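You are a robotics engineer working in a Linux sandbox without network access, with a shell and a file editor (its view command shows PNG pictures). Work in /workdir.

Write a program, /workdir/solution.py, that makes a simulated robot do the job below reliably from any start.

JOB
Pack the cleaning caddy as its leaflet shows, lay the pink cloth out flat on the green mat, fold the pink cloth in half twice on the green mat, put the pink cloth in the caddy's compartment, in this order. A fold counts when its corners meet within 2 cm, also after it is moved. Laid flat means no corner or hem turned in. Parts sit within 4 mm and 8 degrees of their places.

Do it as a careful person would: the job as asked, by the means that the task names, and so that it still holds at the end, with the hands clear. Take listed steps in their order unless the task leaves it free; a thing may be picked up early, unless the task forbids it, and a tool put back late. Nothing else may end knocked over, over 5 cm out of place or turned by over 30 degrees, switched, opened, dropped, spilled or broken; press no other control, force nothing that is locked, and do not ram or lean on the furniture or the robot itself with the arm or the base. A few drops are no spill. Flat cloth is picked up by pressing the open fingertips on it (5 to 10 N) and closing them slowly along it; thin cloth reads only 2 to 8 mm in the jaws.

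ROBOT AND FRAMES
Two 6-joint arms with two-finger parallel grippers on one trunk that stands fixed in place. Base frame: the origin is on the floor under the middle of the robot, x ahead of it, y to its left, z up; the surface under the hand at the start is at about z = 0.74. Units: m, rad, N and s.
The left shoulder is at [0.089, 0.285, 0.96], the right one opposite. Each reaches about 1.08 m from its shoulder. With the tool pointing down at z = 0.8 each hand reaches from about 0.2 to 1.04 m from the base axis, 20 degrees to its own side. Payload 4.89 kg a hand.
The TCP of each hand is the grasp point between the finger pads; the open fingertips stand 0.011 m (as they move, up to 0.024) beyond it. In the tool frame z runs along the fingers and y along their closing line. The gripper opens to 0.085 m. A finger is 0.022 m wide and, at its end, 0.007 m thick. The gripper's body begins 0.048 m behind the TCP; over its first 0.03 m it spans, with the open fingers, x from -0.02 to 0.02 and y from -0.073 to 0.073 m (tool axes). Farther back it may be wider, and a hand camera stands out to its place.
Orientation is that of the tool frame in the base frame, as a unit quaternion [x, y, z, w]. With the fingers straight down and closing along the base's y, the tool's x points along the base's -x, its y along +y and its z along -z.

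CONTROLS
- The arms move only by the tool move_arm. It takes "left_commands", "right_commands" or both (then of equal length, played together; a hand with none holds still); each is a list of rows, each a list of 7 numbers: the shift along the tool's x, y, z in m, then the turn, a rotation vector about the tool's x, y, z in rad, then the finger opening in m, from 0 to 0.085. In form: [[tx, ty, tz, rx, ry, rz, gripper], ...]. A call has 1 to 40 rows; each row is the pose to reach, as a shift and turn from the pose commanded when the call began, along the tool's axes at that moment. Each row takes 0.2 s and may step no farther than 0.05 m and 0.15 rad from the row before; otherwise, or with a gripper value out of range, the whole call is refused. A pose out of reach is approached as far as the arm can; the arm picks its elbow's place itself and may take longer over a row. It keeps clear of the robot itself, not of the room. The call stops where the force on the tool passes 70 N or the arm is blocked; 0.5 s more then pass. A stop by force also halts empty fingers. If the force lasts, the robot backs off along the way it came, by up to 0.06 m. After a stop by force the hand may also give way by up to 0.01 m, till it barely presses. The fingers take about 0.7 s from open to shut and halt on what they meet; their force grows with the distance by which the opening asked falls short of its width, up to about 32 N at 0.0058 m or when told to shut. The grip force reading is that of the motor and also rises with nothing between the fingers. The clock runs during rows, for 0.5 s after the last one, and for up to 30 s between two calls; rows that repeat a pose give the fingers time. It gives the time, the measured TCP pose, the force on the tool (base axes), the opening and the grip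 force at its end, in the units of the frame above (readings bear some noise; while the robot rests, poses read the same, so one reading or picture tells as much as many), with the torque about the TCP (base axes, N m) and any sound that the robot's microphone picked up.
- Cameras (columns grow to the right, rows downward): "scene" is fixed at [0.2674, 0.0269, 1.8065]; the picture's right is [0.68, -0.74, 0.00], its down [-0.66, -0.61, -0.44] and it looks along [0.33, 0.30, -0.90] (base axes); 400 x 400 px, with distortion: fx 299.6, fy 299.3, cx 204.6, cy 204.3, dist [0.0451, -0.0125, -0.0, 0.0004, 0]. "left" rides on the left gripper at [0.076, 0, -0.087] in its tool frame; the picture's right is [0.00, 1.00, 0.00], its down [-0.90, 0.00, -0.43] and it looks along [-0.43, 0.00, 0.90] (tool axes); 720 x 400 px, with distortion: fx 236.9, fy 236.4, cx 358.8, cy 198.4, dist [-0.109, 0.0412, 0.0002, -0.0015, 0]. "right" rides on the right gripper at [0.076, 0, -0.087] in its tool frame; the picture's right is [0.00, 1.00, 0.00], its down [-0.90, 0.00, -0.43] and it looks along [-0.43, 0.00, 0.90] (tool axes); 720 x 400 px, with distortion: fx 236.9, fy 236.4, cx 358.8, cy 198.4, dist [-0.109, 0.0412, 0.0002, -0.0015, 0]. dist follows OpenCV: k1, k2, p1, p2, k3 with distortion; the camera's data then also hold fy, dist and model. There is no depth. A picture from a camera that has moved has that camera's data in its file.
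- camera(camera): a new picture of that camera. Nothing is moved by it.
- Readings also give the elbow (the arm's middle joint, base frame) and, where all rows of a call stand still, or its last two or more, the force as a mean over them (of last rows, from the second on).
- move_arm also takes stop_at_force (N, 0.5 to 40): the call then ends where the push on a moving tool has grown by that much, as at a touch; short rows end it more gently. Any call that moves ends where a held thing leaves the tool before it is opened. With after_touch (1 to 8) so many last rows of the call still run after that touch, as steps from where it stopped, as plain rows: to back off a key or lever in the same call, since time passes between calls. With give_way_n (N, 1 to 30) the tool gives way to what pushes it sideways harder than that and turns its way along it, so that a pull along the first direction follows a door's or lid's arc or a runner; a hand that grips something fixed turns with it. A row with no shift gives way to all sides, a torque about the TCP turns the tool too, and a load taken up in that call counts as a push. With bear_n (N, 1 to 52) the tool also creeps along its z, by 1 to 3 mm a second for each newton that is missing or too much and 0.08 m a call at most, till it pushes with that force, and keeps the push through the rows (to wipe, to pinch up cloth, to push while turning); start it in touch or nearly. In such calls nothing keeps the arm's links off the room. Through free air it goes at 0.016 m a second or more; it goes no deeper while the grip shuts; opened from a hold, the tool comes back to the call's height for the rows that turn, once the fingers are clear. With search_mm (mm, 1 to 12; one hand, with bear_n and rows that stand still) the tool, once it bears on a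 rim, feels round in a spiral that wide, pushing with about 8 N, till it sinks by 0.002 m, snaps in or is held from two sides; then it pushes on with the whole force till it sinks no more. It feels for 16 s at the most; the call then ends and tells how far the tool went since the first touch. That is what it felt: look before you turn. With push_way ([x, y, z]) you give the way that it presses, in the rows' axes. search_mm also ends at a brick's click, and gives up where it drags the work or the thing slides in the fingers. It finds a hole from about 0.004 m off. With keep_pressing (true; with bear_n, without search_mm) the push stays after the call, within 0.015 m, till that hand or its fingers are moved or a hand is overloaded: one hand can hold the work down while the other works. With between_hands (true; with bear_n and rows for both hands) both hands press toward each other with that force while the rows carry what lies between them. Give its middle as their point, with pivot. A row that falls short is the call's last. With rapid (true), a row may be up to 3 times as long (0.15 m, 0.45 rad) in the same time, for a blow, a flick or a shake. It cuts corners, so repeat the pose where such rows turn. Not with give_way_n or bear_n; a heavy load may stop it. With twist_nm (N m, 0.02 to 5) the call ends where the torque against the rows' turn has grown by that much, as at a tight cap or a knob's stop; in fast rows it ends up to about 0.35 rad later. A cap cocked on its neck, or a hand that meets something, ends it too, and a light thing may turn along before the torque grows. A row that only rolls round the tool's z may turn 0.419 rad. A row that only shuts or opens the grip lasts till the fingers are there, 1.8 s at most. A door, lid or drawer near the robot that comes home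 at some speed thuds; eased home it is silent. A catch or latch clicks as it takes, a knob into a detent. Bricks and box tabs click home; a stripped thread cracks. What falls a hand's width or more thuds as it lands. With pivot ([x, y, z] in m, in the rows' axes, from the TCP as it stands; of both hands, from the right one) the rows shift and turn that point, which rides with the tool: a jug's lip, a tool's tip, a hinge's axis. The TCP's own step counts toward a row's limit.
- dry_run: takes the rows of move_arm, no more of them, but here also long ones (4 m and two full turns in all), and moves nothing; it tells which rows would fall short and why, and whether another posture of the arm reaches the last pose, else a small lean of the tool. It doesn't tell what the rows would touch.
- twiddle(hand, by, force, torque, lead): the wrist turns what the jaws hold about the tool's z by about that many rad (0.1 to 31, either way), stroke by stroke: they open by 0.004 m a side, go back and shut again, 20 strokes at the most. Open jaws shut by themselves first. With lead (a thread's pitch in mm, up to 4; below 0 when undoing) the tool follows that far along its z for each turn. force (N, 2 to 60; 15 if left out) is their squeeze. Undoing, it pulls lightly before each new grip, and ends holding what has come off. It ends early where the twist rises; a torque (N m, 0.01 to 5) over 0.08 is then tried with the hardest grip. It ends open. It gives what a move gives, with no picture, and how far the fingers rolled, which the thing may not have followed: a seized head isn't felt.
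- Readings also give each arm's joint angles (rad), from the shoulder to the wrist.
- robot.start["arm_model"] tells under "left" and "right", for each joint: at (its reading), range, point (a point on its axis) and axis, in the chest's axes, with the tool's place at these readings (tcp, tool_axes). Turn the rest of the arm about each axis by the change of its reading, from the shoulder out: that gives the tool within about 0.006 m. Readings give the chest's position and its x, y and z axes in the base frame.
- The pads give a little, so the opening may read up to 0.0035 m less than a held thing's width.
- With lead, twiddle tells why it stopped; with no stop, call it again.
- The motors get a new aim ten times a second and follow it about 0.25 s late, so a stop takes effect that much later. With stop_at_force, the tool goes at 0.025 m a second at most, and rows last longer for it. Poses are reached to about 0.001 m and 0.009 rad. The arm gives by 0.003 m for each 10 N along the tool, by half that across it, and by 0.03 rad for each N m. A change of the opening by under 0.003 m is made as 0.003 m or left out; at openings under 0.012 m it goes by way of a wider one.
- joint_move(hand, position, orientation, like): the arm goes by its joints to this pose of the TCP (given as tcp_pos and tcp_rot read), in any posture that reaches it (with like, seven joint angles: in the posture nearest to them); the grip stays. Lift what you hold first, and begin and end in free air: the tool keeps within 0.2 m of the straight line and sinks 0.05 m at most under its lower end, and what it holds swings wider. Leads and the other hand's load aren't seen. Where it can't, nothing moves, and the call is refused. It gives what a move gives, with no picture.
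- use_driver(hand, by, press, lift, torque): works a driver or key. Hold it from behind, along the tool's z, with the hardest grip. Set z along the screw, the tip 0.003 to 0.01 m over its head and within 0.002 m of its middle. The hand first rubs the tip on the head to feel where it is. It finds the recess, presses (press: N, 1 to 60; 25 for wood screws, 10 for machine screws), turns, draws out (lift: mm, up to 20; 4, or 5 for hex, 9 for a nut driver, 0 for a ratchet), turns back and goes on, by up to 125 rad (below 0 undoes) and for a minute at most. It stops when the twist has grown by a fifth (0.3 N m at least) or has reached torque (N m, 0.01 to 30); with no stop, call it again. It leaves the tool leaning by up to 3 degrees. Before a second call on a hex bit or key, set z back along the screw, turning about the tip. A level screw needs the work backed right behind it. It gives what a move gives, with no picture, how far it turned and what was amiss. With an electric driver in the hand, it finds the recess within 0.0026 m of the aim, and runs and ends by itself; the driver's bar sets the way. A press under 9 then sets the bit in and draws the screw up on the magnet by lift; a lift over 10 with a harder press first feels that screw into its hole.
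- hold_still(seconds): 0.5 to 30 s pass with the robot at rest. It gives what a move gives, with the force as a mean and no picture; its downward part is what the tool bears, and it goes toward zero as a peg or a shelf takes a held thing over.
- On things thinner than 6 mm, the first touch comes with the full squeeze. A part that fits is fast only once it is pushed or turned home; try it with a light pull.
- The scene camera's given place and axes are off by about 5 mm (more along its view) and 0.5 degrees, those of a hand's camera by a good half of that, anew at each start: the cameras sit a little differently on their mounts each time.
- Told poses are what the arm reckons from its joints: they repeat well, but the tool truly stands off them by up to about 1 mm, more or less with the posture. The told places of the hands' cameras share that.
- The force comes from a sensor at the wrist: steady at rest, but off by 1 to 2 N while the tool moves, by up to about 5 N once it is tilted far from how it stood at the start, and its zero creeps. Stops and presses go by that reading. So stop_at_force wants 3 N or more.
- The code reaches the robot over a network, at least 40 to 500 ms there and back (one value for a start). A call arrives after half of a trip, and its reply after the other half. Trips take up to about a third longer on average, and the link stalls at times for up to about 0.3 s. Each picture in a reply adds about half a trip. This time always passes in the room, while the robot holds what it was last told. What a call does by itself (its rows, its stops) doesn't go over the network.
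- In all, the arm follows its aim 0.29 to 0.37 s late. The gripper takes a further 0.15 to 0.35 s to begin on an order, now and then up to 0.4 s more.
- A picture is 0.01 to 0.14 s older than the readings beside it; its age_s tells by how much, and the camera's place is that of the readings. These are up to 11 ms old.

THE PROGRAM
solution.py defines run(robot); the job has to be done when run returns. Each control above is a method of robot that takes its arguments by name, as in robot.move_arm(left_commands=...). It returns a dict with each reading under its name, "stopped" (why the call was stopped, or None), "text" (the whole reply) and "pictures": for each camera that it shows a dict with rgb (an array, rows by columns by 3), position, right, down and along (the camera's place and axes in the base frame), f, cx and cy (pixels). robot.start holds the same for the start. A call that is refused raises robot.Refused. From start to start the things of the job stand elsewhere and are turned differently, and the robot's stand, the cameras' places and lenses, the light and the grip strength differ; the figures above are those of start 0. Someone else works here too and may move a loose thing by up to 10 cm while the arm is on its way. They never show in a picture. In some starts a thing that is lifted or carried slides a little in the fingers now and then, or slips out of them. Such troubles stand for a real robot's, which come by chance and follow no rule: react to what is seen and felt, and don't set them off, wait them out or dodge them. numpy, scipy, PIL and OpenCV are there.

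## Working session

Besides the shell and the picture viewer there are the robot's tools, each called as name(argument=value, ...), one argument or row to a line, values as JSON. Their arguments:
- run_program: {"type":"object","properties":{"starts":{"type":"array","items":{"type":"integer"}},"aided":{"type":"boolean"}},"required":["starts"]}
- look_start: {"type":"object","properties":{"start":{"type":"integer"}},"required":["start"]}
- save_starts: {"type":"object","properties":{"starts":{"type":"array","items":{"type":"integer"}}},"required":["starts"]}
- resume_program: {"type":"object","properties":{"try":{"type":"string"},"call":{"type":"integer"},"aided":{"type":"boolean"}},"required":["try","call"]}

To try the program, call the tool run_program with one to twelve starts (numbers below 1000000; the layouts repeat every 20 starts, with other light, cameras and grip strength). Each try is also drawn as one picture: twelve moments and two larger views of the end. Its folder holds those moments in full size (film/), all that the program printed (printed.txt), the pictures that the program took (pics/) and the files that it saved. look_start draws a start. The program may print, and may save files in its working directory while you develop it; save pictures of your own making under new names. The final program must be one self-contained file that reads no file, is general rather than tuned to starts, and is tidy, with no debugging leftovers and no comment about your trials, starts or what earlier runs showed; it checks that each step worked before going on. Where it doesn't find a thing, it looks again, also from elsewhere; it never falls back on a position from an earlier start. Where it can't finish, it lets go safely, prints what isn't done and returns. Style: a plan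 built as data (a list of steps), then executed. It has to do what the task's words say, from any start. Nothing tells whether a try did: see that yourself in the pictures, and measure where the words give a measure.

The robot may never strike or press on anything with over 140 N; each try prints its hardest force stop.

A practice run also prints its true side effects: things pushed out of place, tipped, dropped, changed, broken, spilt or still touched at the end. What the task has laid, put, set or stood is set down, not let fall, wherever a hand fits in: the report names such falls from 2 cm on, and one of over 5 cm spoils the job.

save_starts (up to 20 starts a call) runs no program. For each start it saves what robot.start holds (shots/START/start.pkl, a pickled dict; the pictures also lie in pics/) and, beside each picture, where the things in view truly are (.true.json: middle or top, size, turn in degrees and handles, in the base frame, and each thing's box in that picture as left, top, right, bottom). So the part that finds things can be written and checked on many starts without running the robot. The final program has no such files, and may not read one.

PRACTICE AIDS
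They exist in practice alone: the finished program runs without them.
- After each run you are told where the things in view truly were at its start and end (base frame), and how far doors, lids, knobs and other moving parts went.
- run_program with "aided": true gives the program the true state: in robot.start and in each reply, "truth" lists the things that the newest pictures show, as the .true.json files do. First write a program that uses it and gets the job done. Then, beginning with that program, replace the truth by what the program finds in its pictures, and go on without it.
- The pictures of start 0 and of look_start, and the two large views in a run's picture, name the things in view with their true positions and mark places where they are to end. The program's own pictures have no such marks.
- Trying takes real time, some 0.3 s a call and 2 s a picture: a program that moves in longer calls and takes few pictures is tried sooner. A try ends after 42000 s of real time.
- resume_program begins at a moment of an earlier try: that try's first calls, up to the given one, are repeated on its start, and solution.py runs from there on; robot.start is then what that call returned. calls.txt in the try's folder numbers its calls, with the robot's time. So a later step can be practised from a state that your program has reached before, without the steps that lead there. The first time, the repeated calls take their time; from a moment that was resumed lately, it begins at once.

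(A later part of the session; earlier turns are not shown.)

```bash
cd /workdir; ls; ls dev; wc -l dev/*.py | tail -60; cat dev/mk.sh; cat dev/a_core.py
```

```text
__pycache__
dev
my
pics
runs
shots
solution.py
start0
a_core.py
b_room.py
base.py
brief.sh
c_sight.py
camlib.py
d_items.py
e1.py
e2.py
e3.py
e4.py
e5.py
e_common.py
f_bench.py
g_pack.py
h_outline.py
i_cloth.py
i_cloth_v1.py
i_cloth_v2.py
j_fold.py
mk.sh
mont.py
notes.py
off.py
r1.py
r2.py
r2b.py
r4.py
short.sh
snaps.py
t1.py
t10.py
t11.py
t12.py
t13.py
t14.py
t15.py
t16.py
t17.py
t18.py
t19.py
t2.py
t20.py
t21.py
t22.py
t23.py
t24.py
t3.py
t4.py
t5.py
t6.py
t7.py
t8.py
t9.py
truth.py
v3
z_debug.py
zoom.py
   289 dev/a_core.py
    97 dev/b_room.py
    62 dev/base.py
   134 dev/c_sight.py
    22 dev/camlib.py
   162 dev/d_items.py
    24 dev/e1.py
    90 dev/e2.py
    25 dev/e3.py
    21 dev/e4.py
    95 dev/e5.py
    72 dev/e_common.py
   125 dev/f_bench.py
   175 dev/g_pack.py
    87 dev/h_outline.py
   419 dev/i_cloth.py
   292 dev/i_cloth_v1.py
   321 dev/i_cloth_v2.py
   113 dev/j_fold.py
    14 dev/mont.py
     9 dev/notes.py
     8 dev/off.py
    12 dev/r1.py
    15 dev/r2.py
     9 dev/r2b.py
    16 dev/r4.py
     9 dev/snaps.py
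    11 dev/t1.py
    40 dev/t10.py
    28 dev/t11.py
    22 dev/t12.py
    13 dev/t13.py
    12 dev/t14.py
    29 dev/t15.py
    20 dev/t16.py
    15 dev/t17.py
    38 dev/t18.py
    14 dev/t19.py
    15 dev/t2.py
    22 dev/t20.py
    18 dev/t21.py
    17 dev/t22.py
    24 dev/t23.py
    18 dev/t24.py
    17 dev/t3.py
    17 dev/t4.py
    25 dev/t5.py
    12 dev/t6.py
    17 dev/t7.py
    38 dev/t8.py
    29 dev/t9.py
     7 dev/truth.py
    70 dev/z_debug.py
    18 dev/zoom.py
  3323 total
#!/bin/bash
cd /workdir/dev; cat a_core.py b_room.py c_sight.py d_items.py f_bench.py g_pack.py "$@" > ../solution.py; python3 -m pyflakes ../solution.py 2>/dev/null || python3 -m py_compile ../solution.py
import itertools
from collections import namedtuple

import cv2
import numpy as np
from scipy import ndimage
from scipy.optimize import least_squares
from scipy.spatial.transform import Rotation as Rot

MAT_Z = 0.74
OPEN = 0.085
HANDS = ('left', 'right')
SIDE = {'left': 1.0, 'right': -1.0}
OTHER = {'left': 'right', 'right': 'left'}
UP = np.array([0.0, 0.0, 1.0])
CAMERA = np.array([0.076, 0.0, -0.087])


class Trouble(Exception):
    """A step did not work out."""


class NoWay(Trouble):
    """A hand cannot get to where it should."""


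# ---------------------------------------------------------------- geometry

def unit(v):
    v = np.asarray(v, float)
    return v / max(np.linalg.norm(v), 1e-9)


def heading(angle):
    return np.array([np.cos(angle), np.sin(angle)])


def angle_of(v):
    return float(np.arctan2(v[1], v[0]))


def wrap(angle):
    return (angle + np.pi) % (2 * np.pi) - np.pi


def cross2(a, b):
    return a[..., 0] * b[..., 1] - a[..., 1] * b[..., 0]


def at(xy, z):
    return np.array([xy[0], xy[1], z])


def down(yaw=0.0, pitch=0.0):
    """Fingers down, the camera on the side opposite to `yaw`; `pitch` swings the fingers toward `yaw`."""
    return Rot.from_euler('z', yaw) * Rot.from_euler('y', -pitch) * Rot.from_quat([0, 1, 0, 0])


def yaw_of(turn):
    across = turn.apply([0, 1, 0])
    return float(np.arctan2(-across[0], across[1]))


def split_turn(start, end):
    """A turn as a swing about the vertical, which never passes the wrist's end stop, and a tipping of the tool."""
    yaws = yaw_of(start), yaw_of(end)
    tilts = [Rot.from_euler('z', -yaw) * turn for yaw, turn in zip(yaws, (start, end))]
    return yaws[0], tilts[0], yaws[1] - yaws[0], (tilts[0].inv() * tilts[1]).as_rotvec()


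def tip_reach(opening):
    """How far the fingertips stand beyond the TCP."""
    return float(np.interp(opening, [0.0, 0.02, 0.04, 0.06, OPEN], [0.0243, 0.024, 0.0225, 0.019, 0.011]))


# ---------------------------------------------------------------- pictures

class Picture:
    """A camera picture with its projection."""

    def __init__(self, data):
        self.rgb = np.asarray(data['rgb'])
        self.position = np.array(data['position'], float)
        self.axes = Rot.from_matrix(np.array([data['right'], data['down'], data['along']], float).T).as_matrix()
        self.focal = np.array([data['f'], data.get('fy', data['f'])], float)
        self.centre = np.array([data['cx'], data['cy']], float)
        self.dist = np.array(data.get('dist', np.zeros(5)), float)

    def project(self, points):
        """Pixels of base-frame points; points outside the lens's field land far off the picture."""
        q = (np.asarray(points, float) - self.position) @ self.axes
        depth = np.maximum(q[..., 2], 1e-6)
        x, y = np.clip(q[..., 0] / depth, -4, 4), np.clip(q[..., 1] / depth, -4, 4)
        k1, k2, p1, p2, k3 = self.dist
        r2 = x * x + y * y
        gain = np.maximum(1 + r2 * (k1 + r2 * (k2 + r2 * k3)), 0.5)
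        return np.stack([x * gain + 2 * p1 * x * y + p2 * (r2 + 2 * x * x),
                         y * gain + p1 * (r2 + 2 * y * y) + 2 * p2 * x * y], -1) * self.focal + self.centre

    def rays(self, pixels):
        lens = np.array([[self.focal[0], 0, self.centre[0]], [0, self.focal[1], self.centre[1]], [0, 0, 1]])
        flat = cv2.undistortPointsIter(np.asarray(pixels, float).reshape(-1, 1, 2), lens, self.dist, None, None,
                                       (cv2.TERM_CRITERIA_COUNT, 30, 0)).reshape(-1, 2)
        return np.c_[flat, np.ones(len(flat))] @ self.axes.T

    def on_level(self, pixels, z):
        """Where the pixels' rays meet the level plane at height z."""
        rays = self.rays(pixels)
        return (self.position + rays * (z - self.position[2]) / np.minimum(rays[:, 2:], -1e-3))[:, :2]

    def sample(self, layer, points, outside=0.0):
        """Values of a picture layer at base-frame points."""
        pixels = self.project(points).astype(np.float32)
        shape = pixels.shape[:-1]
        pixels = pixels.reshape(shape[0], -1, 2)
        values = cv2.remap(layer, pixels[..., 0], pixels[..., 1], cv2.INTER_LINEAR, borderValue=(outside,) * 3)
        return values.reshape(shape + layer.shape[2:])


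class Grid:
    """A level raster of the bench: rows run along x, columns along y."""

    def __init__(self, middle, half, cell):
        self.cell = cell
        self.low = np.asarray(middle, float)[:2] - half
        counts = np.ceil(2 * np.broadcast_to(half, 2) / cell).astype(int) + 1
        self.xy = self.low + cell * np.stack(np.meshgrid(*map(np.arange, counts), indexing='ij'), -1)

    def points(self, z):
        return np.dstack([self.xy, np.full(self.xy.shape[:2], z)])

    def outline(self, mask):
        """The outline of the mask's largest patch, counter-clockwise, in metres."""
        contours, _ = cv2.findContours(mask.astype(np.uint8), cv2.RETR_EXTERNAL, cv2.CHAIN_APPROX_NONE)
        line = self.low + self.cell * max(contours, key=cv2.contourArea)[:, 0, ::-1]
        return line if cross2(line, np.roll(line, -1, 0)).sum() > 0 else line[::-1]

    def value(self, layer, xy):
        index = np.moveaxis((np.asarray(xy) - self.low) / self.cell, -1, 0)
        return ndimage.map_coordinates(np.asarray(layer, np.float32), index.reshape(2, -1), order=1).reshape(index.shape[1:])


# ---------------------------------------------------------------- arms

class Arm:
    """Kinematics of one arm, for many poses at once."""

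    def __init__(self, model, chest, chest_axes):
        to_base = np.array(chest_axes, float).T
        self.moving = [i for i, axis in enumerate(model['axis']) if np.any(axis)]
        self.zero = np.array(model['at'])[self.moving]
        self.limits = np.array(model['range'])[self.moving]
        self.points = np.array(model['point'])[self.moving] @ to_base.T + chest
        self.axes = np.array([unit(model['axis'][i]) for i in self.moving]) @ to_base.T
        self.tcp = to_base @ model['tcp'] + chest
        self.tool = Rot.from_matrix(to_base @ np.array(model['tool_axes']).T).as_matrix()

    def forward(self, angles):
        """Joint points, joint axes, TCP and tool axes for each row of joint angles."""
        turn, shift = np.tile(np.eye(3), (len(angles), 1, 1)), np.zeros((len(angles), 3))
        points, axes = [], []
        for point, axis, change in zip(self.points, self.axes, (angles - self.zero).T):
            points.append(turn @ point + shift)
            axes.append(turn @ axis)
            turn = turn @ Rot.from_rotvec(change[:, None] * axis).as_matrix()
            shift = points[-1] - turn @ point
        return np.stack(points, 1), np.stack(axes, 1), turn @ self.tcp + shift, turn @ self.tool

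    def solve(self, positions, turns):
        """Joint angles for TCP poses in the working posture, and whether each is reached with room to spare."""
        positions = np.atleast_2d(positions)
        turns = np.broadcast_to(turns.as_matrix(), (len(positions), 3, 3))
        angles = np.tile(self.zero, (len(positions), 1))
        for _ in range(30):
            points, axes, tcp, tool = self.forward(angles)
            miss = np.c_[positions - tcp, 0.3 * Rot.from_matrix(turns @ tool.transpose(0, 2, 1)).as_rotvec()]
            lever = np.dstack([np.cross(axes, tcp[:, None] - points), 0.3 * axes])
            step = np.linalg.solve(lever @ lever.transpose(0, 2, 1) + 1e-4 * np.eye(6), lever @ miss[..., None])[..., 0]
            angles = angles + step / np.maximum(1, np.abs(step).max(1, keepdims=True) / 0.35)
        angles[:, 5] = wrap(angles[:, 5])
        spare = np.array([0.1, 0.1, 0.25, 0.1, 0.1, 0.12])
        inside = ((angles > self.limits[:, 0] + spare) & (angles < self.limits[:, 1] - spare)).all(1)
        return angles, inside & (np.linalg.norm(miss, axis=1) < 5e-4) & (np.sin(angles[:, 4]) > 0.3)

    def reaches(self, position, turn):
        return bool(self.solve(position, turn)[1].all())

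    def link_balls(self, angles):
        """Balls (centres, radii) that cover the elbow, the forearm and the wrist."""
        points = self.forward(angles)[0]
        spans = [(2, 3, (0, 0.25, 0.5, 0.75), 0.055), (3, 4, (-0.16, 0.2, 0.6, 1.0), 0.046), (4, 5, (0.5, 1.0), 0.046)]
        centres = [points[:, a] + t * (points[:, b] - points[:, a]) for a, b, shares, _ in spans for t in shares]
        return np.stack(centres, 1), np.array([radius for _, _, shares, radius in spans for _ in shares])


def hand_balls(opening):
    """Balls (tool-frame centres, radii) that cover the gripper and its camera."""
    half, tip = opening / 2, tip_reach(opening)
    balls = [(0, 0, z, 0.04) for z in (-0.11, -0.14, -0.17, -0.2, -0.24)]
    balls += [(0, 0, -0.07, 0.026), (0.081, 0, -0.097, 0.019), (0.055, 0, -0.11, 0.01)]
    balls += [(-0.043, 0, z, 0.019) for z in (-0.092, -0.112)]
    for s in (-1, 1):
        elbow = np.array([half + 0.019, tip - 0.051])
        shoulder = np.array([np.interp(opening, [0, 0.04, OPEN], [0.055, 0.063, 0.061]), tip - 0.097])
        balls += [(x, s * (half + 0.0055), tip - z, 0.007) for x in (-0.006, 0.006) for z in (0.007, 0.018, 0.03)]
        balls += [(x, s * y, z, 0.011) for x in (-0.006, 0.006) for y, z in np.linspace(elbow, shoulder, 4)]
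        balls += [(0, s * 0.022, -0.075, 0.023), (0, s * (half / 2 + 0.012), tip - 0.06, 0.018)]
    balls = np.array(balls)
    return balls[:, :3], balls[:, 3]


class Rig:
    """The robot, moved by base-frame poses."""

    def __init__(self, robot):
        self.robot = robot
        self.reading = robot.start
        self.grip = {hand: OPEN for hand in HANDS}
        chest = np.array(self.reading['chest position'], float)
        self.arms = {hand: Arm(self.reading['arm_model'][hand], chest, self.reading['chest axes']) for hand in HANDS}

    def position(self, hand):
        return np.array(self.reading[hand + '_tcp_pos'], float)

    def turn(self, hand):
        return Rot.from_quat(self.reading[hand + '_tcp_rot'])

    def width(self, hand):
        return self.reading[hand + '_grip_width']

    def force(self, hand):
        return np.array(self.reading[hand + '_contact_force'], float)

    def send(self, rows, **options):
        """Plays tool-frame rows ({hand: rows}) and tells why they stopped, if they did."""
        commands = {hand + '_commands': np.asarray(rows[hand], float).tolist() for hand in rows}
        self.reading = self.robot.move_arm(**commands, **options)
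        for hand in rows:
            self.grip[hand] = float(rows[hand][-1][6])
        return self.reading['stopped']

    def trace(self, ways, step=0.045, spin=0.14):
        """Cuts way points ({hand: [(position, turn, opening), ...]}) into short steps, in time with each other.

        A turn or opening of None stays as it is. Each list begins with the hand's present pose.
        """
        poses = {hand: [(self.position(hand), self.turn(hand), self.grip[hand])] for hand in ways}
        for stage in zip(*ways.values()):
            legs, count = {}, 1
            for hand, (position, turn, opening) in zip(ways, stage):
                p, r, g = poses[hand][-1]
                yaw, tilt, swing, tip = split_turn(r, r if turn is None else turn)
                legs[hand] = (p, np.asarray(position, float) - p, yaw, tilt, swing, tip, g if opening is None else opening)
                count = max(count, np.linalg.norm(legs[hand][1]) / step, (abs(swing) + np.linalg.norm(tip)) / spin)
            for hand, (p, shift, yaw, tilt, swing, tip, opening) in legs.items():
                poses[hand] += [(p + t * shift, Rot.from_euler('z', yaw + t * swing) * tilt * Rot.from_rotvec(t * tip), opening)
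                                for t in np.linspace(0, 1, int(np.ceil(count)) + 1)[1:]]
        return poses

    def follow(self, ways, step=0.045, spin=0.14, rest=0, **options):
        """Leads the hands together through their way points. Returns the reason of a stop, or None."""
        poses = {hand: way + way[-1:] * rest for hand, way in self.trace(ways, step, spin).items()}
        first, total = 1, len(next(iter(poses.values())))
        while first < total:
            rows = {}
            for hand, way in poses.items():
                origin, back = way[first - 1][0], way[first - 1][1].inv()
                rows[hand] = np.array([[*back.apply(p - origin), *(back * r).as_rotvec(), g] for p, r, g in way[first:first + 40]])
            turned = np.max([np.linalg.norm(block[:, 3:6], axis=1) for block in rows.values()], axis=0)
            count = int(np.argmax(turned > 2.6)) or len(turned)
            stopped = self.send({hand: block[:count] for hand, block in rows.items()}, **options)
            if stopped:
                return stopped
            first += count
        return None

    def go(self, hand, position, turn=None, opening=None, **options):
        return self.follow({hand: [(position, turn, opening)]}, **options)

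    def fingers(self, hands, openings, **options):
        """Works the fingers through these openings, one a row, while the tools stand."""
        return self.send({hand: [[0, 0, 0, 0, 0, 0, opening] for opening in openings] for hand in hands}, **options)


def remount(picture, turn, shift):
    """Corrects a picture's pose by a small turn and shift in the camera's own axes."""
    picture.position = picture.position + picture.axes @ shift
    picture.axes = picture.axes @ turn.as_matrix()
```

```bash
cd /workdir; cat dev/b_room.py dev/c_sight.py
```

```text
# ---------------------------------------------------------------- the room

class Cylinder:
    """A round thing: the middle of its foot, its axis, radius and length."""

    def __init__(self, foot, axis, radius, length):
        self.foot, self.axis, self.radius, self.length = np.asarray(foot, float), unit(axis), radius, length
        self.middle = self.foot + self.axis * length / 2

    def distance(self, points):
        along = (points - self.foot) @ self.axis
        radial = np.linalg.norm(points - self.foot - along[..., None] * self.axis, axis=-1) - self.radius
        axial = np.abs(along - self.length / 2) - self.length / 2
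        return np.hypot(np.maximum(radial, 0), np.maximum(axial, 0)) + np.minimum(np.maximum(radial, axial), 0)


class Caddy:
    """The caddy's place: its own x runs from the front to the back, its y toward the wells."""

    HALF = np.array([0.103, 0.165])
    RIM_Z, FOAM_Z, FLOOR_Z = MAT_Z + 0.03, MAT_Z + 0.03, MAT_Z + 0.005
    COMPARTMENT, COMPARTMENT_HALF = np.array([0.0, -0.062]), 0.099

    def __init__(self, middle, yaw):
        self.middle, self.yaw = np.asarray(middle, float), yaw

    def place(self, own):
        own = np.asarray(own, float)
        return self.middle + own[..., :1] * heading(self.yaw) + own[..., 1:2] * heading(self.yaw + np.pi / 2)

    def own(self, xy):
        return (xy[..., :2] - self.middle) @ np.array([heading(self.yaw), heading(self.yaw + np.pi / 2)]).T

    def distance(self, points):
        outside = np.concatenate([np.abs(self.own(points)) - self.HALF, points[..., 2:] - self.RIM_Z], -1)
        hollow = np.minimum(self.COMPARTMENT_HALF - np.abs(self.own(points) - self.COMPARTMENT).max(-1), points[..., 2] - self.FLOOR_Z + 0.004)
        return np.maximum(np.linalg.norm(np.maximum(outside, 0), axis=-1) + np.minimum(outside.max(-1), 0), hollow)


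class Room:
    """What the arms have to keep clear of."""

    def __init__(self, wall_y, boards_x):
        self.wall_y, self.boards_x = wall_y, boards_x
        self.things = {}

    def clearance(self, centres, radii, skip=()):
        """The least gap between the balls of each pose and the room."""
        x, y, z = np.moveaxis(centres, -1, 0)
        gaps = [self.wall_y - 0.012 - y, z - MAT_Z + 0.004,
                np.maximum(0.95 * (self.boards_x - x) + 0.3 * (z - MAT_Z), z - MAT_Z - 0.28)]
        gaps += [thing.distance(centres) for name, thing in self.things.items() if name not in skip]
        return (np.min(gaps, axis=0) - radii).min(-1)


def body_balls(rig, hand, positions, turns, opening, load=None):
    """The balls of the hand, its load and its arm at these poses, and whether each pose is reached."""
    angles, reached = rig.arms[hand].solve(positions, turns)
    own, radii = hand_balls(opening)
    if load is not None:
        own, radii = np.r_[own, load[0]], np.r_[radii, load[1]]
    centres = np.atleast_2d(positions)[:, None] + own @ np.swapaxes(turns.as_matrix(), -1, -2)
    links, link_radii = rig.arms[hand].link_balls(angles)
    return np.concatenate([centres, links], 1), np.r_[radii, link_radii + 0.015], reached


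def room_for(rig, room, hand, positions, turns, opening, load=None, skip=()):
    """The clearance at each of these poses; a pose out of reach has none."""
    centres, radii, reached = body_balls(rig, hand, positions, turns, opening, load)
    return np.where(reached, room.clearance(centres, radii, skip), -1.0)


def travel(rig, room, hand, position, turn, opening=None, load=None, skip=()):
    """Takes the hand to a pose by the simplest clear way: straight, higher up, or farther from the wall."""
    here, position = rig.position(hand), np.asarray(position, float)
    width = rig.grip[hand] if opening is None else max(opening, rig.grip[hand])
    options = []
    for rise, aside in [(r, a) for a in (0, 0.08, 0.16, 0.25) for r in (0, 0.04, 0.09, 0.15)]:
        level, limit = max(here[2], position[2]) + rise, max(here[1], position[1]) - aside
        way = [(at(here, level), None), ((here[0], min(here[1], limit), level), None),
               ((position[0], min(position[1], limit), level), turn), (at(position, level), turn), (position, turn)]
        way = [(p, r, opening) for i, (p, r) in enumerate(way)
               if i == 2 or np.linalg.norm(np.subtract(p, way[i - 1][0] if i else here)) > 1e-3]
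        poses = rig.trace({hand: way}, step=0.02)[hand]
        gaps = room_for(rig, room, hand, np.array([p for p, _, _ in poses]), Rot.concatenate([r for _, r, _ in poses]),
                        width, load, skip)
        options.append((gaps[1:].min() - min(0.012, gaps[0] - 0.002, gaps[-1] - 0.002), way))
        if options[-1][0] >= 0:
            break
    margin, way = max(options, key=lambda option: option[0])
    if margin < -0.008:
        raise NoWay('no clear way for the %s hand' % hand)
    stopped = rig.follow({hand: way})
    if stopped:
        raise Trouble(stopped)


# ---------------------------------------------------------------- seeing the bench

MAT_RGB = np.array([0.375, 0.5, 0.43], np.float32)


class View(Picture):
    """A picture of the left hand's camera, with its colours set right by the mat and the gripper masked out."""

    def __init__(self, data, tcp, turn, opening, mat_rgb=None):
        super().__init__(data)
        raw = cv2.GaussianBlur(self.rgb.astype(np.float32), (0, 0), 0.6) + 1
        red, blue = raw[..., 0] / raw[..., 1], raw[..., 2] / raw[..., 1]
        mat = (red > 0.55) & (red < 0.85) & (blue > red) & (blue < 1.0) & (raw[..., 1] > 45)
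        self.mat_rgb = np.median(raw[mat], axis=0) if mat.mean() > 0.06 or mat_rgb is None else mat_rgb
        self.colour = (raw * MAT_RGB / self.mat_rgb).astype(np.float32)
        self.hue, self.saturation, self.light = np.moveaxis(cv2.cvtColor(self.colour, cv2.COLOR_RGB2HSV), -1, 0)
        self.clear = self.past_gripper(tcp, turn, opening)

    def past_gripper(self, tcp, turn, opening):
        """1 where the view is not blocked by the gripper."""
        rows, columns = self.rgb.shape[:2]
        pixels = np.stack(np.meshgrid(np.arange(1.5, columns, 4), np.arange(1.5, rows, 4)), -1)
        rays = self.rays(pixels)
        rays /= np.linalg.norm(rays, axis=1, keepdims=True)
        own, radii = hand_balls(opening)
        centres = tcp + turn.apply(own) - self.position
        ahead = (own[:, 2] > -0.08)
        along = rays @ centres[ahead].T
        blocked = ((centres[ahead] ** 2).sum(1) - along ** 2 < (radii[ahead] + 0.003) ** 2).any(1)
        return cv2.resize(1 - blocked.reshape(pixels.shape[:2]).astype(np.float32), (columns, rows))

    def paint(self, hue, spread, least):
        """How much each pixel shows a colour of this hue and at least this saturation, from 0 to 1."""
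        off = np.abs((self.hue - hue + 180) % 360 - 180)
        return (np.clip(0.5 + (spread - off) / (0.6 * spread), 0, 1) * np.clip(0.5 + (self.saturation - least) / (0.5 * least), 0, 1)
                * np.clip(self.light / 0.03 - 1.5, 0, 1)).astype(np.float32)

    def mat(self):
        return self.paint(146, 28, 0.13) * (self.saturation < 0.42) * (self.light > 0.24)


def mat_bounds(view):
    """The mat's front and left edge and the foot of the leaflet behind the caddy, or None."""
    grid = Grid((0.7, 0.15), np.array([0.5, 0.75]), 0.002)
    mat = view.sample(view.mat() * view.clear, grid.points(MAT_Z)) > 0.5
    x, y = grid.xy[:, 0, 0], grid.xy[0, :, 1]
    along, across = x[mat.sum(1) * grid.cell > 0.25], y[mat.sum(0) * grid.cell > 0.1]
    if not len(along) or not len(across):
        return None
    behind = x[mat[:, np.abs(y - across.max() + 0.27) < 0.17].sum(1) * grid.cell > 0.12]
    return (along.min(), across.max(), behind.max()) if len(behind) else None


def spot_caddy(view):
    """The caddy's rough place: where a grey slab of its size has mat all around it."""
    grid = Grid((0.7, 0.4), 0.48, 0.004)
    points = grid.points(MAT_Z + 0.02)
    seen = view.sample(view.clear, points)
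    mat = view.sample(view.mat(), points) * seen
    grey = view.sample(((view.light < 0.62) & (view.saturation < 0.3)).astype(np.float32), points) * seen * (1 - mat)
    stamp = Grid((0, 0), 0.24, grid.cell)
    best = (0.0, None)
    for yaw in np.radians(np.arange(-40, 41, 2.5)):
        outside = (np.abs(Caddy((0, 0), yaw).own(stamp.xy)) - Caddy.HALF).max(-1)
        inner, outer = [(band / band.sum()).astype(np.float32) for band in (outside < -0.002, (outside > 0.004) & (outside < 0.022))]
        score = (cv2.filter2D(grey - mat, -1, inner, borderType=cv2.BORDER_CONSTANT)
                 + cv2.filter2D(mat - 0.5 * grey, -1, outer, borderType=cv2.BORDER_CONSTANT))
        if score.max() > best[0]:
            best = (score.max(), Caddy(grid.xy[np.unravel_index(np.argmax(score), score.shape)], yaw))
    return best[1] if best[0] > 1.0 else None


def caddy_edges(view, caddy, reach):
    """Where the caddy's sides border on the mat: rows of pixel column and row, height, axis and side."""
    green = np.ascontiguousarray(view.colour[..., 1] - view.colour[..., 0])
    mat, offsets, found = view.mat() * view.clear, np.arange(-reach - 0.004, reach + 0.004, 0.00025), []
    for axis, side in [(a, s) for a in (0, 1) for s in (-1, 1)]:
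        z = MAT_Z if side * caddy.own(view.position)[axis] > Caddy.HALF[axis] else Caddy.RIM_Z
        along = np.arange(0.012 - Caddy.HALF[1 - axis], Caddy.HALF[1 - axis] - 0.011, 0.006)
        own = np.zeros((len(along), len(offsets), 2))
        own[..., axis], own[..., 1 - axis] = side * (Caddy.HALF[axis] + offsets), along[:, None]
        points = np.dstack([caddy.place(own), np.full(own.shape[:2], z)])
        profile = ndimage.gaussian_filter1d(view.sample(green, points), 1, axis=0)
        rise = ndimage.gaussian_filter1d(profile, 3, axis=1, order=1)
        rows, peak = np.arange(len(along)), 16 + np.argmax(rise[:, 16:-16], axis=1)
        on_mat, grey = view.sample(mat, points), view.sample(view.clear * (view.light < 0.62), points)
        good = ((on_mat[rows, peak + 10] > 0.6) & (on_mat[rows, peak - 12] < 0.4) & (grey[rows, peak - 12] > 0.9)
                & (np.abs(profile[rows, peak - 12]) < 0.05) & (peak > 16) & (peak < len(offsets) - 17))
        found += [(*pixel, z, axis, side) for pixel in view.project(points[rows, peak])[good]]
    return np.array(found).reshape(-1, 5)


def edge_misses(view, caddy, edges, mount=np.zeros(6)):
    """By how many pixels, roughly, the edges lie off the caddy's sides, if the camera sits off by `mount`."""
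    turn = view.axes @ Rot.from_rotvec(mount[:3]).as_matrix() @ view.axes.T
    origin, rays = view.position + view.axes @ mount[3:], view.rays(edges[:, :2]) @ turn.T
    depth = (edges[:, 2] - origin[2]) / rays[:, 2]
    own = caddy.own(origin + rays * depth[:, None])
    axis = edges[:, 3].astype(int)
    return (edges[:, 4] * own[np.arange(len(own)), axis] - Caddy.HALF[axis]) * view.focal[0] / depth


def fit_caddy(views, caddy, calibrate=False):
    """The caddy's exact place from these views, or None if they do not show it near its assumed place.

    With `calibrate` the camera's seat on the gripper is fitted too; it is returned, and the views are corrected by it.
    """
    mount = Rot.identity(), np.zeros(3)
    for reach in (0.016, 0.005, 0.003):
        edges = [(view, caddy_edges(view, caddy, reach)) for view in views]
        edges = [(view, rows) for view, rows in edges if len(rows)]
        if not edges:
            return None

        def misses(p):
            seat = p[3:] if calibrate else np.zeros(6)
            moved = Caddy(caddy.middle + p[:2], caddy.yaw + p[2])
            return np.concatenate([edge_misses(view, moved, rows, seat) for view, rows in edges]
                                  + [p[:3] * [30, 30, 5], seat * np.repeat([100, 200], 3)])

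        fit = least_squares(misses, np.zeros(9 if calibrate else 3), loss='cauchy', f_scale=150 * reach, x_scale=1e-3)
        caddy = Caddy(caddy.middle + fit.x[:2], caddy.yaw + fit.x[2])
        if calibrate:
            step = Rot.from_rotvec(fit.x[3:6]), fit.x[6:]
            mount = mount[0] * step[0], mount[1] + mount[0].apply(step[1])
            for view in views:
                remount(view, *step)
    axes = np.concatenate([rows[:, 3] for _, rows in edges])
    agreeing = np.abs(fit.fun[:len(axes)]) < 1.0
    if min((agreeing & (axes == 0)).sum(), (agreeing & (axes == 1)).sum()) < 10:
        return None
    return (caddy, mount) if calibrate else caddy
```

```bash
cd /workdir; cat dev/d_items.py dev/f_bench.py
```

```text
# ---------------------------------------------------------------- seeing the things to pack

Item = namedtuple('Item', 'name well paint grips bands')
Item.radius = property(lambda item: max(radius for _, radius, _ in item.bands))
Item.height = property(lambda item: item.bands[-1][0])
COLOURED, PLAIN = 1, 2

# As the leaflet shows them: the well's place in the caddy, the colour (hue, spread, least saturation),
# the heights to grip at and the shape (top, radius and look of each band, from the foot up).
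ITEMS = (
    Item('alcohol bottle', (0.066, 0.130), (215, 20, 0.36), (0.058,),
         ((0.008, 0.0165, PLAIN), (0.063, 0.017, COLOURED), (0.07, 0.0165, PLAIN), (0.083, 0.009, COLOURED),
          (0.098, 0.003, COLOURED))),
    Item('contact cleaner can', (0.066, 0.072), (2, 13, 0.36), (0.07, 0.085),
         ((0.079, 0.0185, COLOURED), (0.081, 0.019, PLAIN), (0.103, 0.0163, COLOURED))),
    Item('swab tube', (0.0, 0.130), (126, 12, 0.26), (0.065, 0.08),
         ((0.005, 0.014, PLAIN), (0.073, 0.0147, COLOURED), (0.079, 0.015, PLAIN), (0.089, 0.016, COLOURED))),
    Item('flux pen', (0.0, 0.072), (50, 13, 0.36), (0.075, 0.1),
         ((0.011, 0.0085, PLAIN), (0.091, 0.0085, COLOURED), (0.118, 0.006, PLAIN))),
    Item('grease pot', (-0.066, 0.130), (268, 22, 0.2), (0.055,),
         ((0.004, 0.0205, PLAIN), (0.033, 0.0205, COLOURED), (0.039, 0.0205, PLAIN), (0.049, 0.022, COLOURED))),
    Item('solder tube', (-0.066, 0.072), (26, 11, 0.36), (0.065, 0.08),
         ((0.005, 0.0105, PLAIN), (0.071, 0.011, COLOURED), (0.077, 0.011, PLAIN), (0.086, 0.0115, COLOURED))),
)


def shape_of(item, foot, axis=UP):
    return Cylinder(foot, axis, item.radius, item.height)


class Matcher:
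    """Compares the outline that an item would have in some pose with a view."""

    def __init__(self, view, item, around):
        self.view, self.item = view, item
        paint = view.paint(*item.paint)
        rims = np.concatenate(self.rims(around))
        size = np.array(paint.shape[::-1])
        margin = 0.35 * np.ptp(np.clip(rims, 0, size), axis=0).max() + 8
        self.low = np.clip(rims.min(0) - margin, 0, size - 2).astype(int)
        high = np.clip(rims.max(0) + margin, self.low + 2, size).astype(int)
        self.zoom = int(np.clip(360 / (high - self.low).max(), 1, 6))

        def crop(layer):
            return cv2.resize(layer[self.low[1]:high[1], self.low[0]:high[0]].astype(np.float32), None, fx=self.zoom, fy=self.zoom)

        mat = (1 - paint) * view.mat()
        other = 1 - paint - mat
        self.clear, self.paint = crop(view.clear), crop(paint * view.clear)
        self.worth = {COLOURED: crop((paint - mat - 0.25 * other) * view.clear),
                      PLAIN: crop((0.4 * other - mat - 0.4 * paint) * view.clear)}

    def rims(self, shape):
        """The pixels of the lower and upper rim of each band."""
        first = unit(np.cross(shape.axis, [0.6, 0.7, 0.3]))
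        angles = np.linspace(0, 2 * np.pi, 24, endpoint=False)[:, None]
        ring = np.cos(angles) * first + np.sin(angles) * np.cross(shape.axis, first)
        bottoms = (0,) + tuple(band[0] for band in self.item.bands)
        return self.view.project([np.concatenate([shape.foot + z * shape.axis + radius * ring for z in (bottom, top)])
                                  for bottom, (top, radius, _) in zip(bottoms, self.item.bands)])

    def looks(self, shape):
        """Which band's look each pixel would show, the nearer bands drawn over the farther."""
        drawn = np.zeros(self.clear.shape, np.uint8)
        eye = (self.view.position - shape.foot) @ shape.axis
        for (top, _, look), rim in sorted(zip(self.item.bands, self.rims(shape)), key=lambda pair: -abs(eye - pair[0][0])):
            corners = np.clip(((rim - self.low + 0.5) * self.zoom - 0.5) * 16, -1e6, 1e6).astype(np.int32)
            cv2.fillConvexPoly(drawn, cv2.convexHull(corners), look, cv2.LINE_8, 4)
        return drawn

    def score(self, shape):
        drawn = self.looks(shape)
        return float(sum(worth[drawn == look].sum() for look, worth in self.worth.items())) / self.zoom ** 2

    def agreement(self, shape):
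        """How well the item's colour in the view and in the drawing overlap, from 0 to 1."""
        drawn = self.looks(shape) == COLOURED
        return float(self.paint[drawn].sum() / (self.clear[drawn].sum() + self.paint[~drawn].sum() + 20 * self.zoom ** 2))


def best_pose(views, item, posed, count, step=0.008, finest=0.0003):
    """The shape posed(p) that fits the views best, after its score; p holds `count` lengths that begin at zero."""
    matchers = [Matcher(view, item, posed(np.zeros(count))) for view in views]

    def score(p):
        return sum(matcher.score(posed(p)) for matcher in matchers)

    moves = np.array([move for move in itertools.product((-1, 0, 1), repeat=count) if 0 < np.count_nonzero(move) < 3])
    best, top = np.zeros(count), score(np.zeros(count))
    for _ in range(40):
        scores = [score(best + step * move) for move in moves]
        if max(scores) > top:
            best, top = best + step * moves[np.argmax(scores)], max(scores)
        elif step > finest:
            step /= 2
        else:
            break
    return top, posed(best)


def agreement(view, item, shape):
    return Matcher(view, item, shape).agreement(shape)


def refit(view, item, shape, step=0.008):
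    """How well the item fits the view when standing near this place, and where it stands then."""
    _, fitted = best_pose([view], item, lambda p: shape_of(item, shape.foot + at(p, 0)), 2, step)
    return agreement(view, item, fitted), fitted


def patches_of(view, item):
    """The largest patches of the item's colour: each one's middle pixel, and where on the bench that is, roughly."""
    patches = cv2.morphologyEx((view.paint(*item.paint) * view.clear > 0.6).astype(np.uint8), cv2.MORPH_CLOSE, np.ones((5, 5)))
    _, _, stats, middles = cv2.connectedComponentsWithStats(cv2.morphologyEx(patches, cv2.MORPH_OPEN, np.ones((3, 3))))
    for index in 1 + np.argsort(-stats[1:, cv2.CC_STAT_AREA])[:4]:
        xy = view.on_level(middles[index], MAT_Z + item.height / 2)[0]
        scale = view.focal[0] / np.linalg.norm(at(xy, MAT_Z + item.height / 2) - view.position)
        if stats[index, cv2.CC_STAT_AREA] > (0.009 * scale) ** 2:
            yield middles[index], xy


def spot_item(view, item, on_bench):
    """The item's shape if this view shows it standing on the mat, else None."""
    best = (0.5, None)
    for _, xy in patches_of(view, item):
        if on_bench(xy) and best[0] <= 0.75:
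            best = max(best, refit(view, item, shape_of(item, at(xy, MAT_Z))), key=lambda pair: pair[0])
    return best[1]


def tumbled(item, middle, axis):
    """Shapes near this one, shifted by three lengths and tipped by two more if they are given."""
    first = unit(np.cross(axis, [0.6, 0.7, 0.3]))
    tips = np.array([first, np.cross(axis, first)]) * 2 / item.height

    def posed(p):
        tipped = unit(axis + p[3:] @ tips[:len(p) - 3])
        return shape_of(item, middle + p[:3] - tipped * item.height / 2, tipped)
    return posed


def spot_fallen(views, item, near):
    """The item's shape, however it rests, from close views of the place `near`; None if they do not show it."""
    sights = [(view, next((pixel for pixel, xy in patches_of(view, item) if np.linalg.norm(xy - near) < 0.09), None)) for view in views]
    views, rays = [view for view, pixel in sights if pixel is not None], [view.rays(pixel)[0] for view, pixel in sights if pixel is not None]
    if len(views) < 2:
        return None
    across = [np.eye(3) - np.outer(unit(ray), unit(ray)) for ray in rays]
    middle = np.linalg.solve(sum(across), sum(matrix @ view.position for matrix, view in zip(across, views)))
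    axes = [UP] + [at(heading(angle), 0) for angle in np.arange(8) * np.pi / 8]
    _, shape = max((best_pose(views, item, tumbled(item, middle, axis), 3, finest=0.004) for axis in axes), key=lambda fit: fit[0])
    _, shape = best_pose(views, item, tumbled(item, shape.middle, shape.axis), 5, finest=0.002)
    fits = [best_pose(views, item, tumbled(item, shape.middle + slide * shape.axis, end * shape.axis), 5, 0.002)
            for end in (1, -1) for slide in (-0.012, 0, 0.012)]
    log('   fits', [round(fit[0]) for fit in fits])
    _, shape = max(fits, key=lambda fit: fit[0])
    if shape.axis[2] > 0.97 or abs(shape.axis[2]) * item.height < 0.008:
        _, shape = best_pose(views, item, tumbled(item, shape.middle, UP if shape.axis[2] > 0.5 else unit(at(shape.axis, 0))), 3, 0.001)
    log('   agreements', [round(agreement(view, item, shape), 2) for view in views])
    return shape if max(agreement(view, item, shape) for view in views) > 0.55 else None


# ---------------------------------------------------------------- knowing the bench

PARKED = {'left': (0.42, 0.32, 1.1), 'right': (0.45, -0.3, 1.05)}

# Lookouts: the TCP's shift from the mat's front left corner, its height, yaw and pitch.
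LOOKOUTS = (((0.1, -0.28), 1.1, 0.0, 0.1), ((0.12, -0.48), 1.08, 0.0, 0.0), ((0.2, -0.3), 1.06, -1.3, -0.4),
            ((0.15, -0.45), 1.06, 1.2, 0.0), ((0.05, -0.18), 1.04, -0.4, -0.1))

# Close views of the caddy from all sides, by which the camera is calibrated: the same, from the caddy's middle.
CLOSE_VIEWS = (((0.0, 0.0), 0.9, 0.0, 0.0), ((-0.02, 0.02), 0.9, -1.57, -0.6), ((-0.08, 0.0), 0.92, -2.5, -0.2),
               ((-0.04, -0.02), 0.92, 1.2, 0.1))

# Close views of an item that may have fallen: the same, from its place.
PEEKS = (((0.02, 0.0), 0.9, 0.0, 0.0), ((0.0, -0.11), 0.9, 0.0, 0.0), ((-0.08, 0.0), 0.9, 0.0, 0.25), ((0.0, 0.11), 0.9, 0.0, 0.0),
         ((-0.03, -0.08), 0.92, 1.2, 0.1), ((-0.12, -0.1), 0.94, 0.5, 0.3))


class Bench:
    """What the robot has seen of the bench."""

    def __init__(self, rig):
        self.rig = rig
        self.mount = Rot.identity(), np.zeros(3)
        self.mat_rgb = self.corner = self.room = self.zone = self.view = self.cloth = self.spots = None
        self.packed, self.tried, self.let_go_at = set(), set(), {}

    @property
    def caddy(self):
        return self.room.things['caddy']

    def look(self):
        rig = self.rig
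        data = rig.robot.camera(camera='left')['pictures']['left']
        view = View(data, rig.position('left'), rig.turn('left'), rig.width('left'), self.mat_rgb)
        remount(view, *self.mount)
        self.mat_rgb = view.mat_rgb
        return view

    def views(self, origin, lookouts, load=None):
        """Yields a view from each of the lookouts that the left hand can get to."""
        for shift, z, yaw, pitch in lookouts:
            try:
                travel(self.rig, self.room, 'left', at(origin + shift, z), down(yaw, pitch), OPEN if load is None else None, load)
            except NoWay:
                continue
            yield self.look()

    def within_reach(self, xy):
        return self.corner[0] - 0.05 < xy[0] < self.room.boards_x + 0.04 and self.corner[1] - 0.82 < xy[1] < self.corner[1] + 0.04

    def note_items(self, view, but=None):
        """Notes the loose items that this view shows and returns their names."""
        seen = {item.name: spot_item(view, item, self.within_reach) for item in ITEMS if item.name not in self.packed | {but}}
        seen = {name: shape for name, shape in seen.items() if shape is not None}
        self.room.things.update(seen)
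        return set(seen)

    def hidden(self, view, name):
        """Whether another item stands between the camera and this one."""
        shape = self.room.things[name]
        sight = np.linspace(view.position, shape.middle, 40)
        return any(self.room.things[item.name].distance(sight).min() < 0.006
                   for item in ITEMS if item.name != name and item.name in self.room.things)

    def note_caddy(self, view, anywhere=False):
        """Notes the caddy's place if this view shows it: near where it was or, in a wide view, anywhere."""
        rough = spot_caddy(view) if anywhere else self.caddy
        caddy = rough and fit_caddy([view], rough)
        if caddy:
            self.room.things['caddy'] = caddy
            self.room.things.update({item.name: self.seat_of(item) for item in ITEMS if item.name in self.packed})
        return bool(caddy)

    def seat_of(self, item):
        return shape_of(item, at(self.caddy.place(item.well), Caddy.FLOOR_Z))

    def find_caddy(self, load=None):
        if not any(self.note_caddy(view, anywhere=True) for view in self.views(self.corner, LOOKOUTS, load)):
            raise Trouble('the caddy is not to be seen')

    def find_items(self, names):
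        missing = set(names)
        for view in self.views(self.corner, LOOKOUTS if missing else ()):
            missing -= self.note_items(view)
            if not missing:
                break
        return missing

    def find_fallen(self, item):
        """Notes the pose of an item that may have fallen over, or into the caddy."""
        self.room.things.pop(item.name, None)
        for view in itertools.chain(self.views(self.corner, LOOKOUTS), self.views(self.caddy.middle, CLOSE_VIEWS)):
            self.note_items(view, but=item.name)
            for near in [xy for _, xy in patches_of(view, item) if self.within_reach(xy)][:2]:
                shape = spot_fallen(list(itertools.islice(self.views(near, PEEKS), 3)), item, near)
                note_fallen(self, item, shape)
                if shape:
                    self.room.things[item.name] = shape
                    return
        raise Trouble('the %s is not to be seen' % item.name)


def survey(bench):
    """Finds the mat, the caddy and the items, and calibrates the camera on the caddy."""
    rig = bench.rig
    for shift, pitch in (((0, 0, 0), 0.25), ((-0.04, -0.1, 0.06), 0.15), ((0.06, 0.0, 0.08), 0.05)):
        rig.follow({'left': [(np.add(PARKED['left'], shift), down(0, pitch), OPEN)], 'right': [(PARKED['right'], down(), OPEN)]})
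        view = bench.look()
        bounds = mat_bounds(view)
        if bounds:
            break
    else:
        raise Trouble('the mat is not to be seen')
    bench.corner = np.array(bounds[:2])
    bench.room = Room(bounds[1] + 0.021, bounds[2] - 0.03)
    bench.note_items(view)
    bench.find_caddy()
    bench.room.boards_x = max(bench.room.boards_x, bench.caddy.middle[0] + Caddy.HALF[0] + 0.01)
    bench.find_items(item.name for item in ITEMS if item.name not in bench.room.things)
    fitted = fit_caddy(list(bench.views(bench.caddy.middle, CLOSE_VIEWS)), bench.caddy, calibrate=True)
    if not fitted:
        raise Trouble('the caddy is not where it was seen')
    bench.room.things['caddy'], bench.mount = fitted
```

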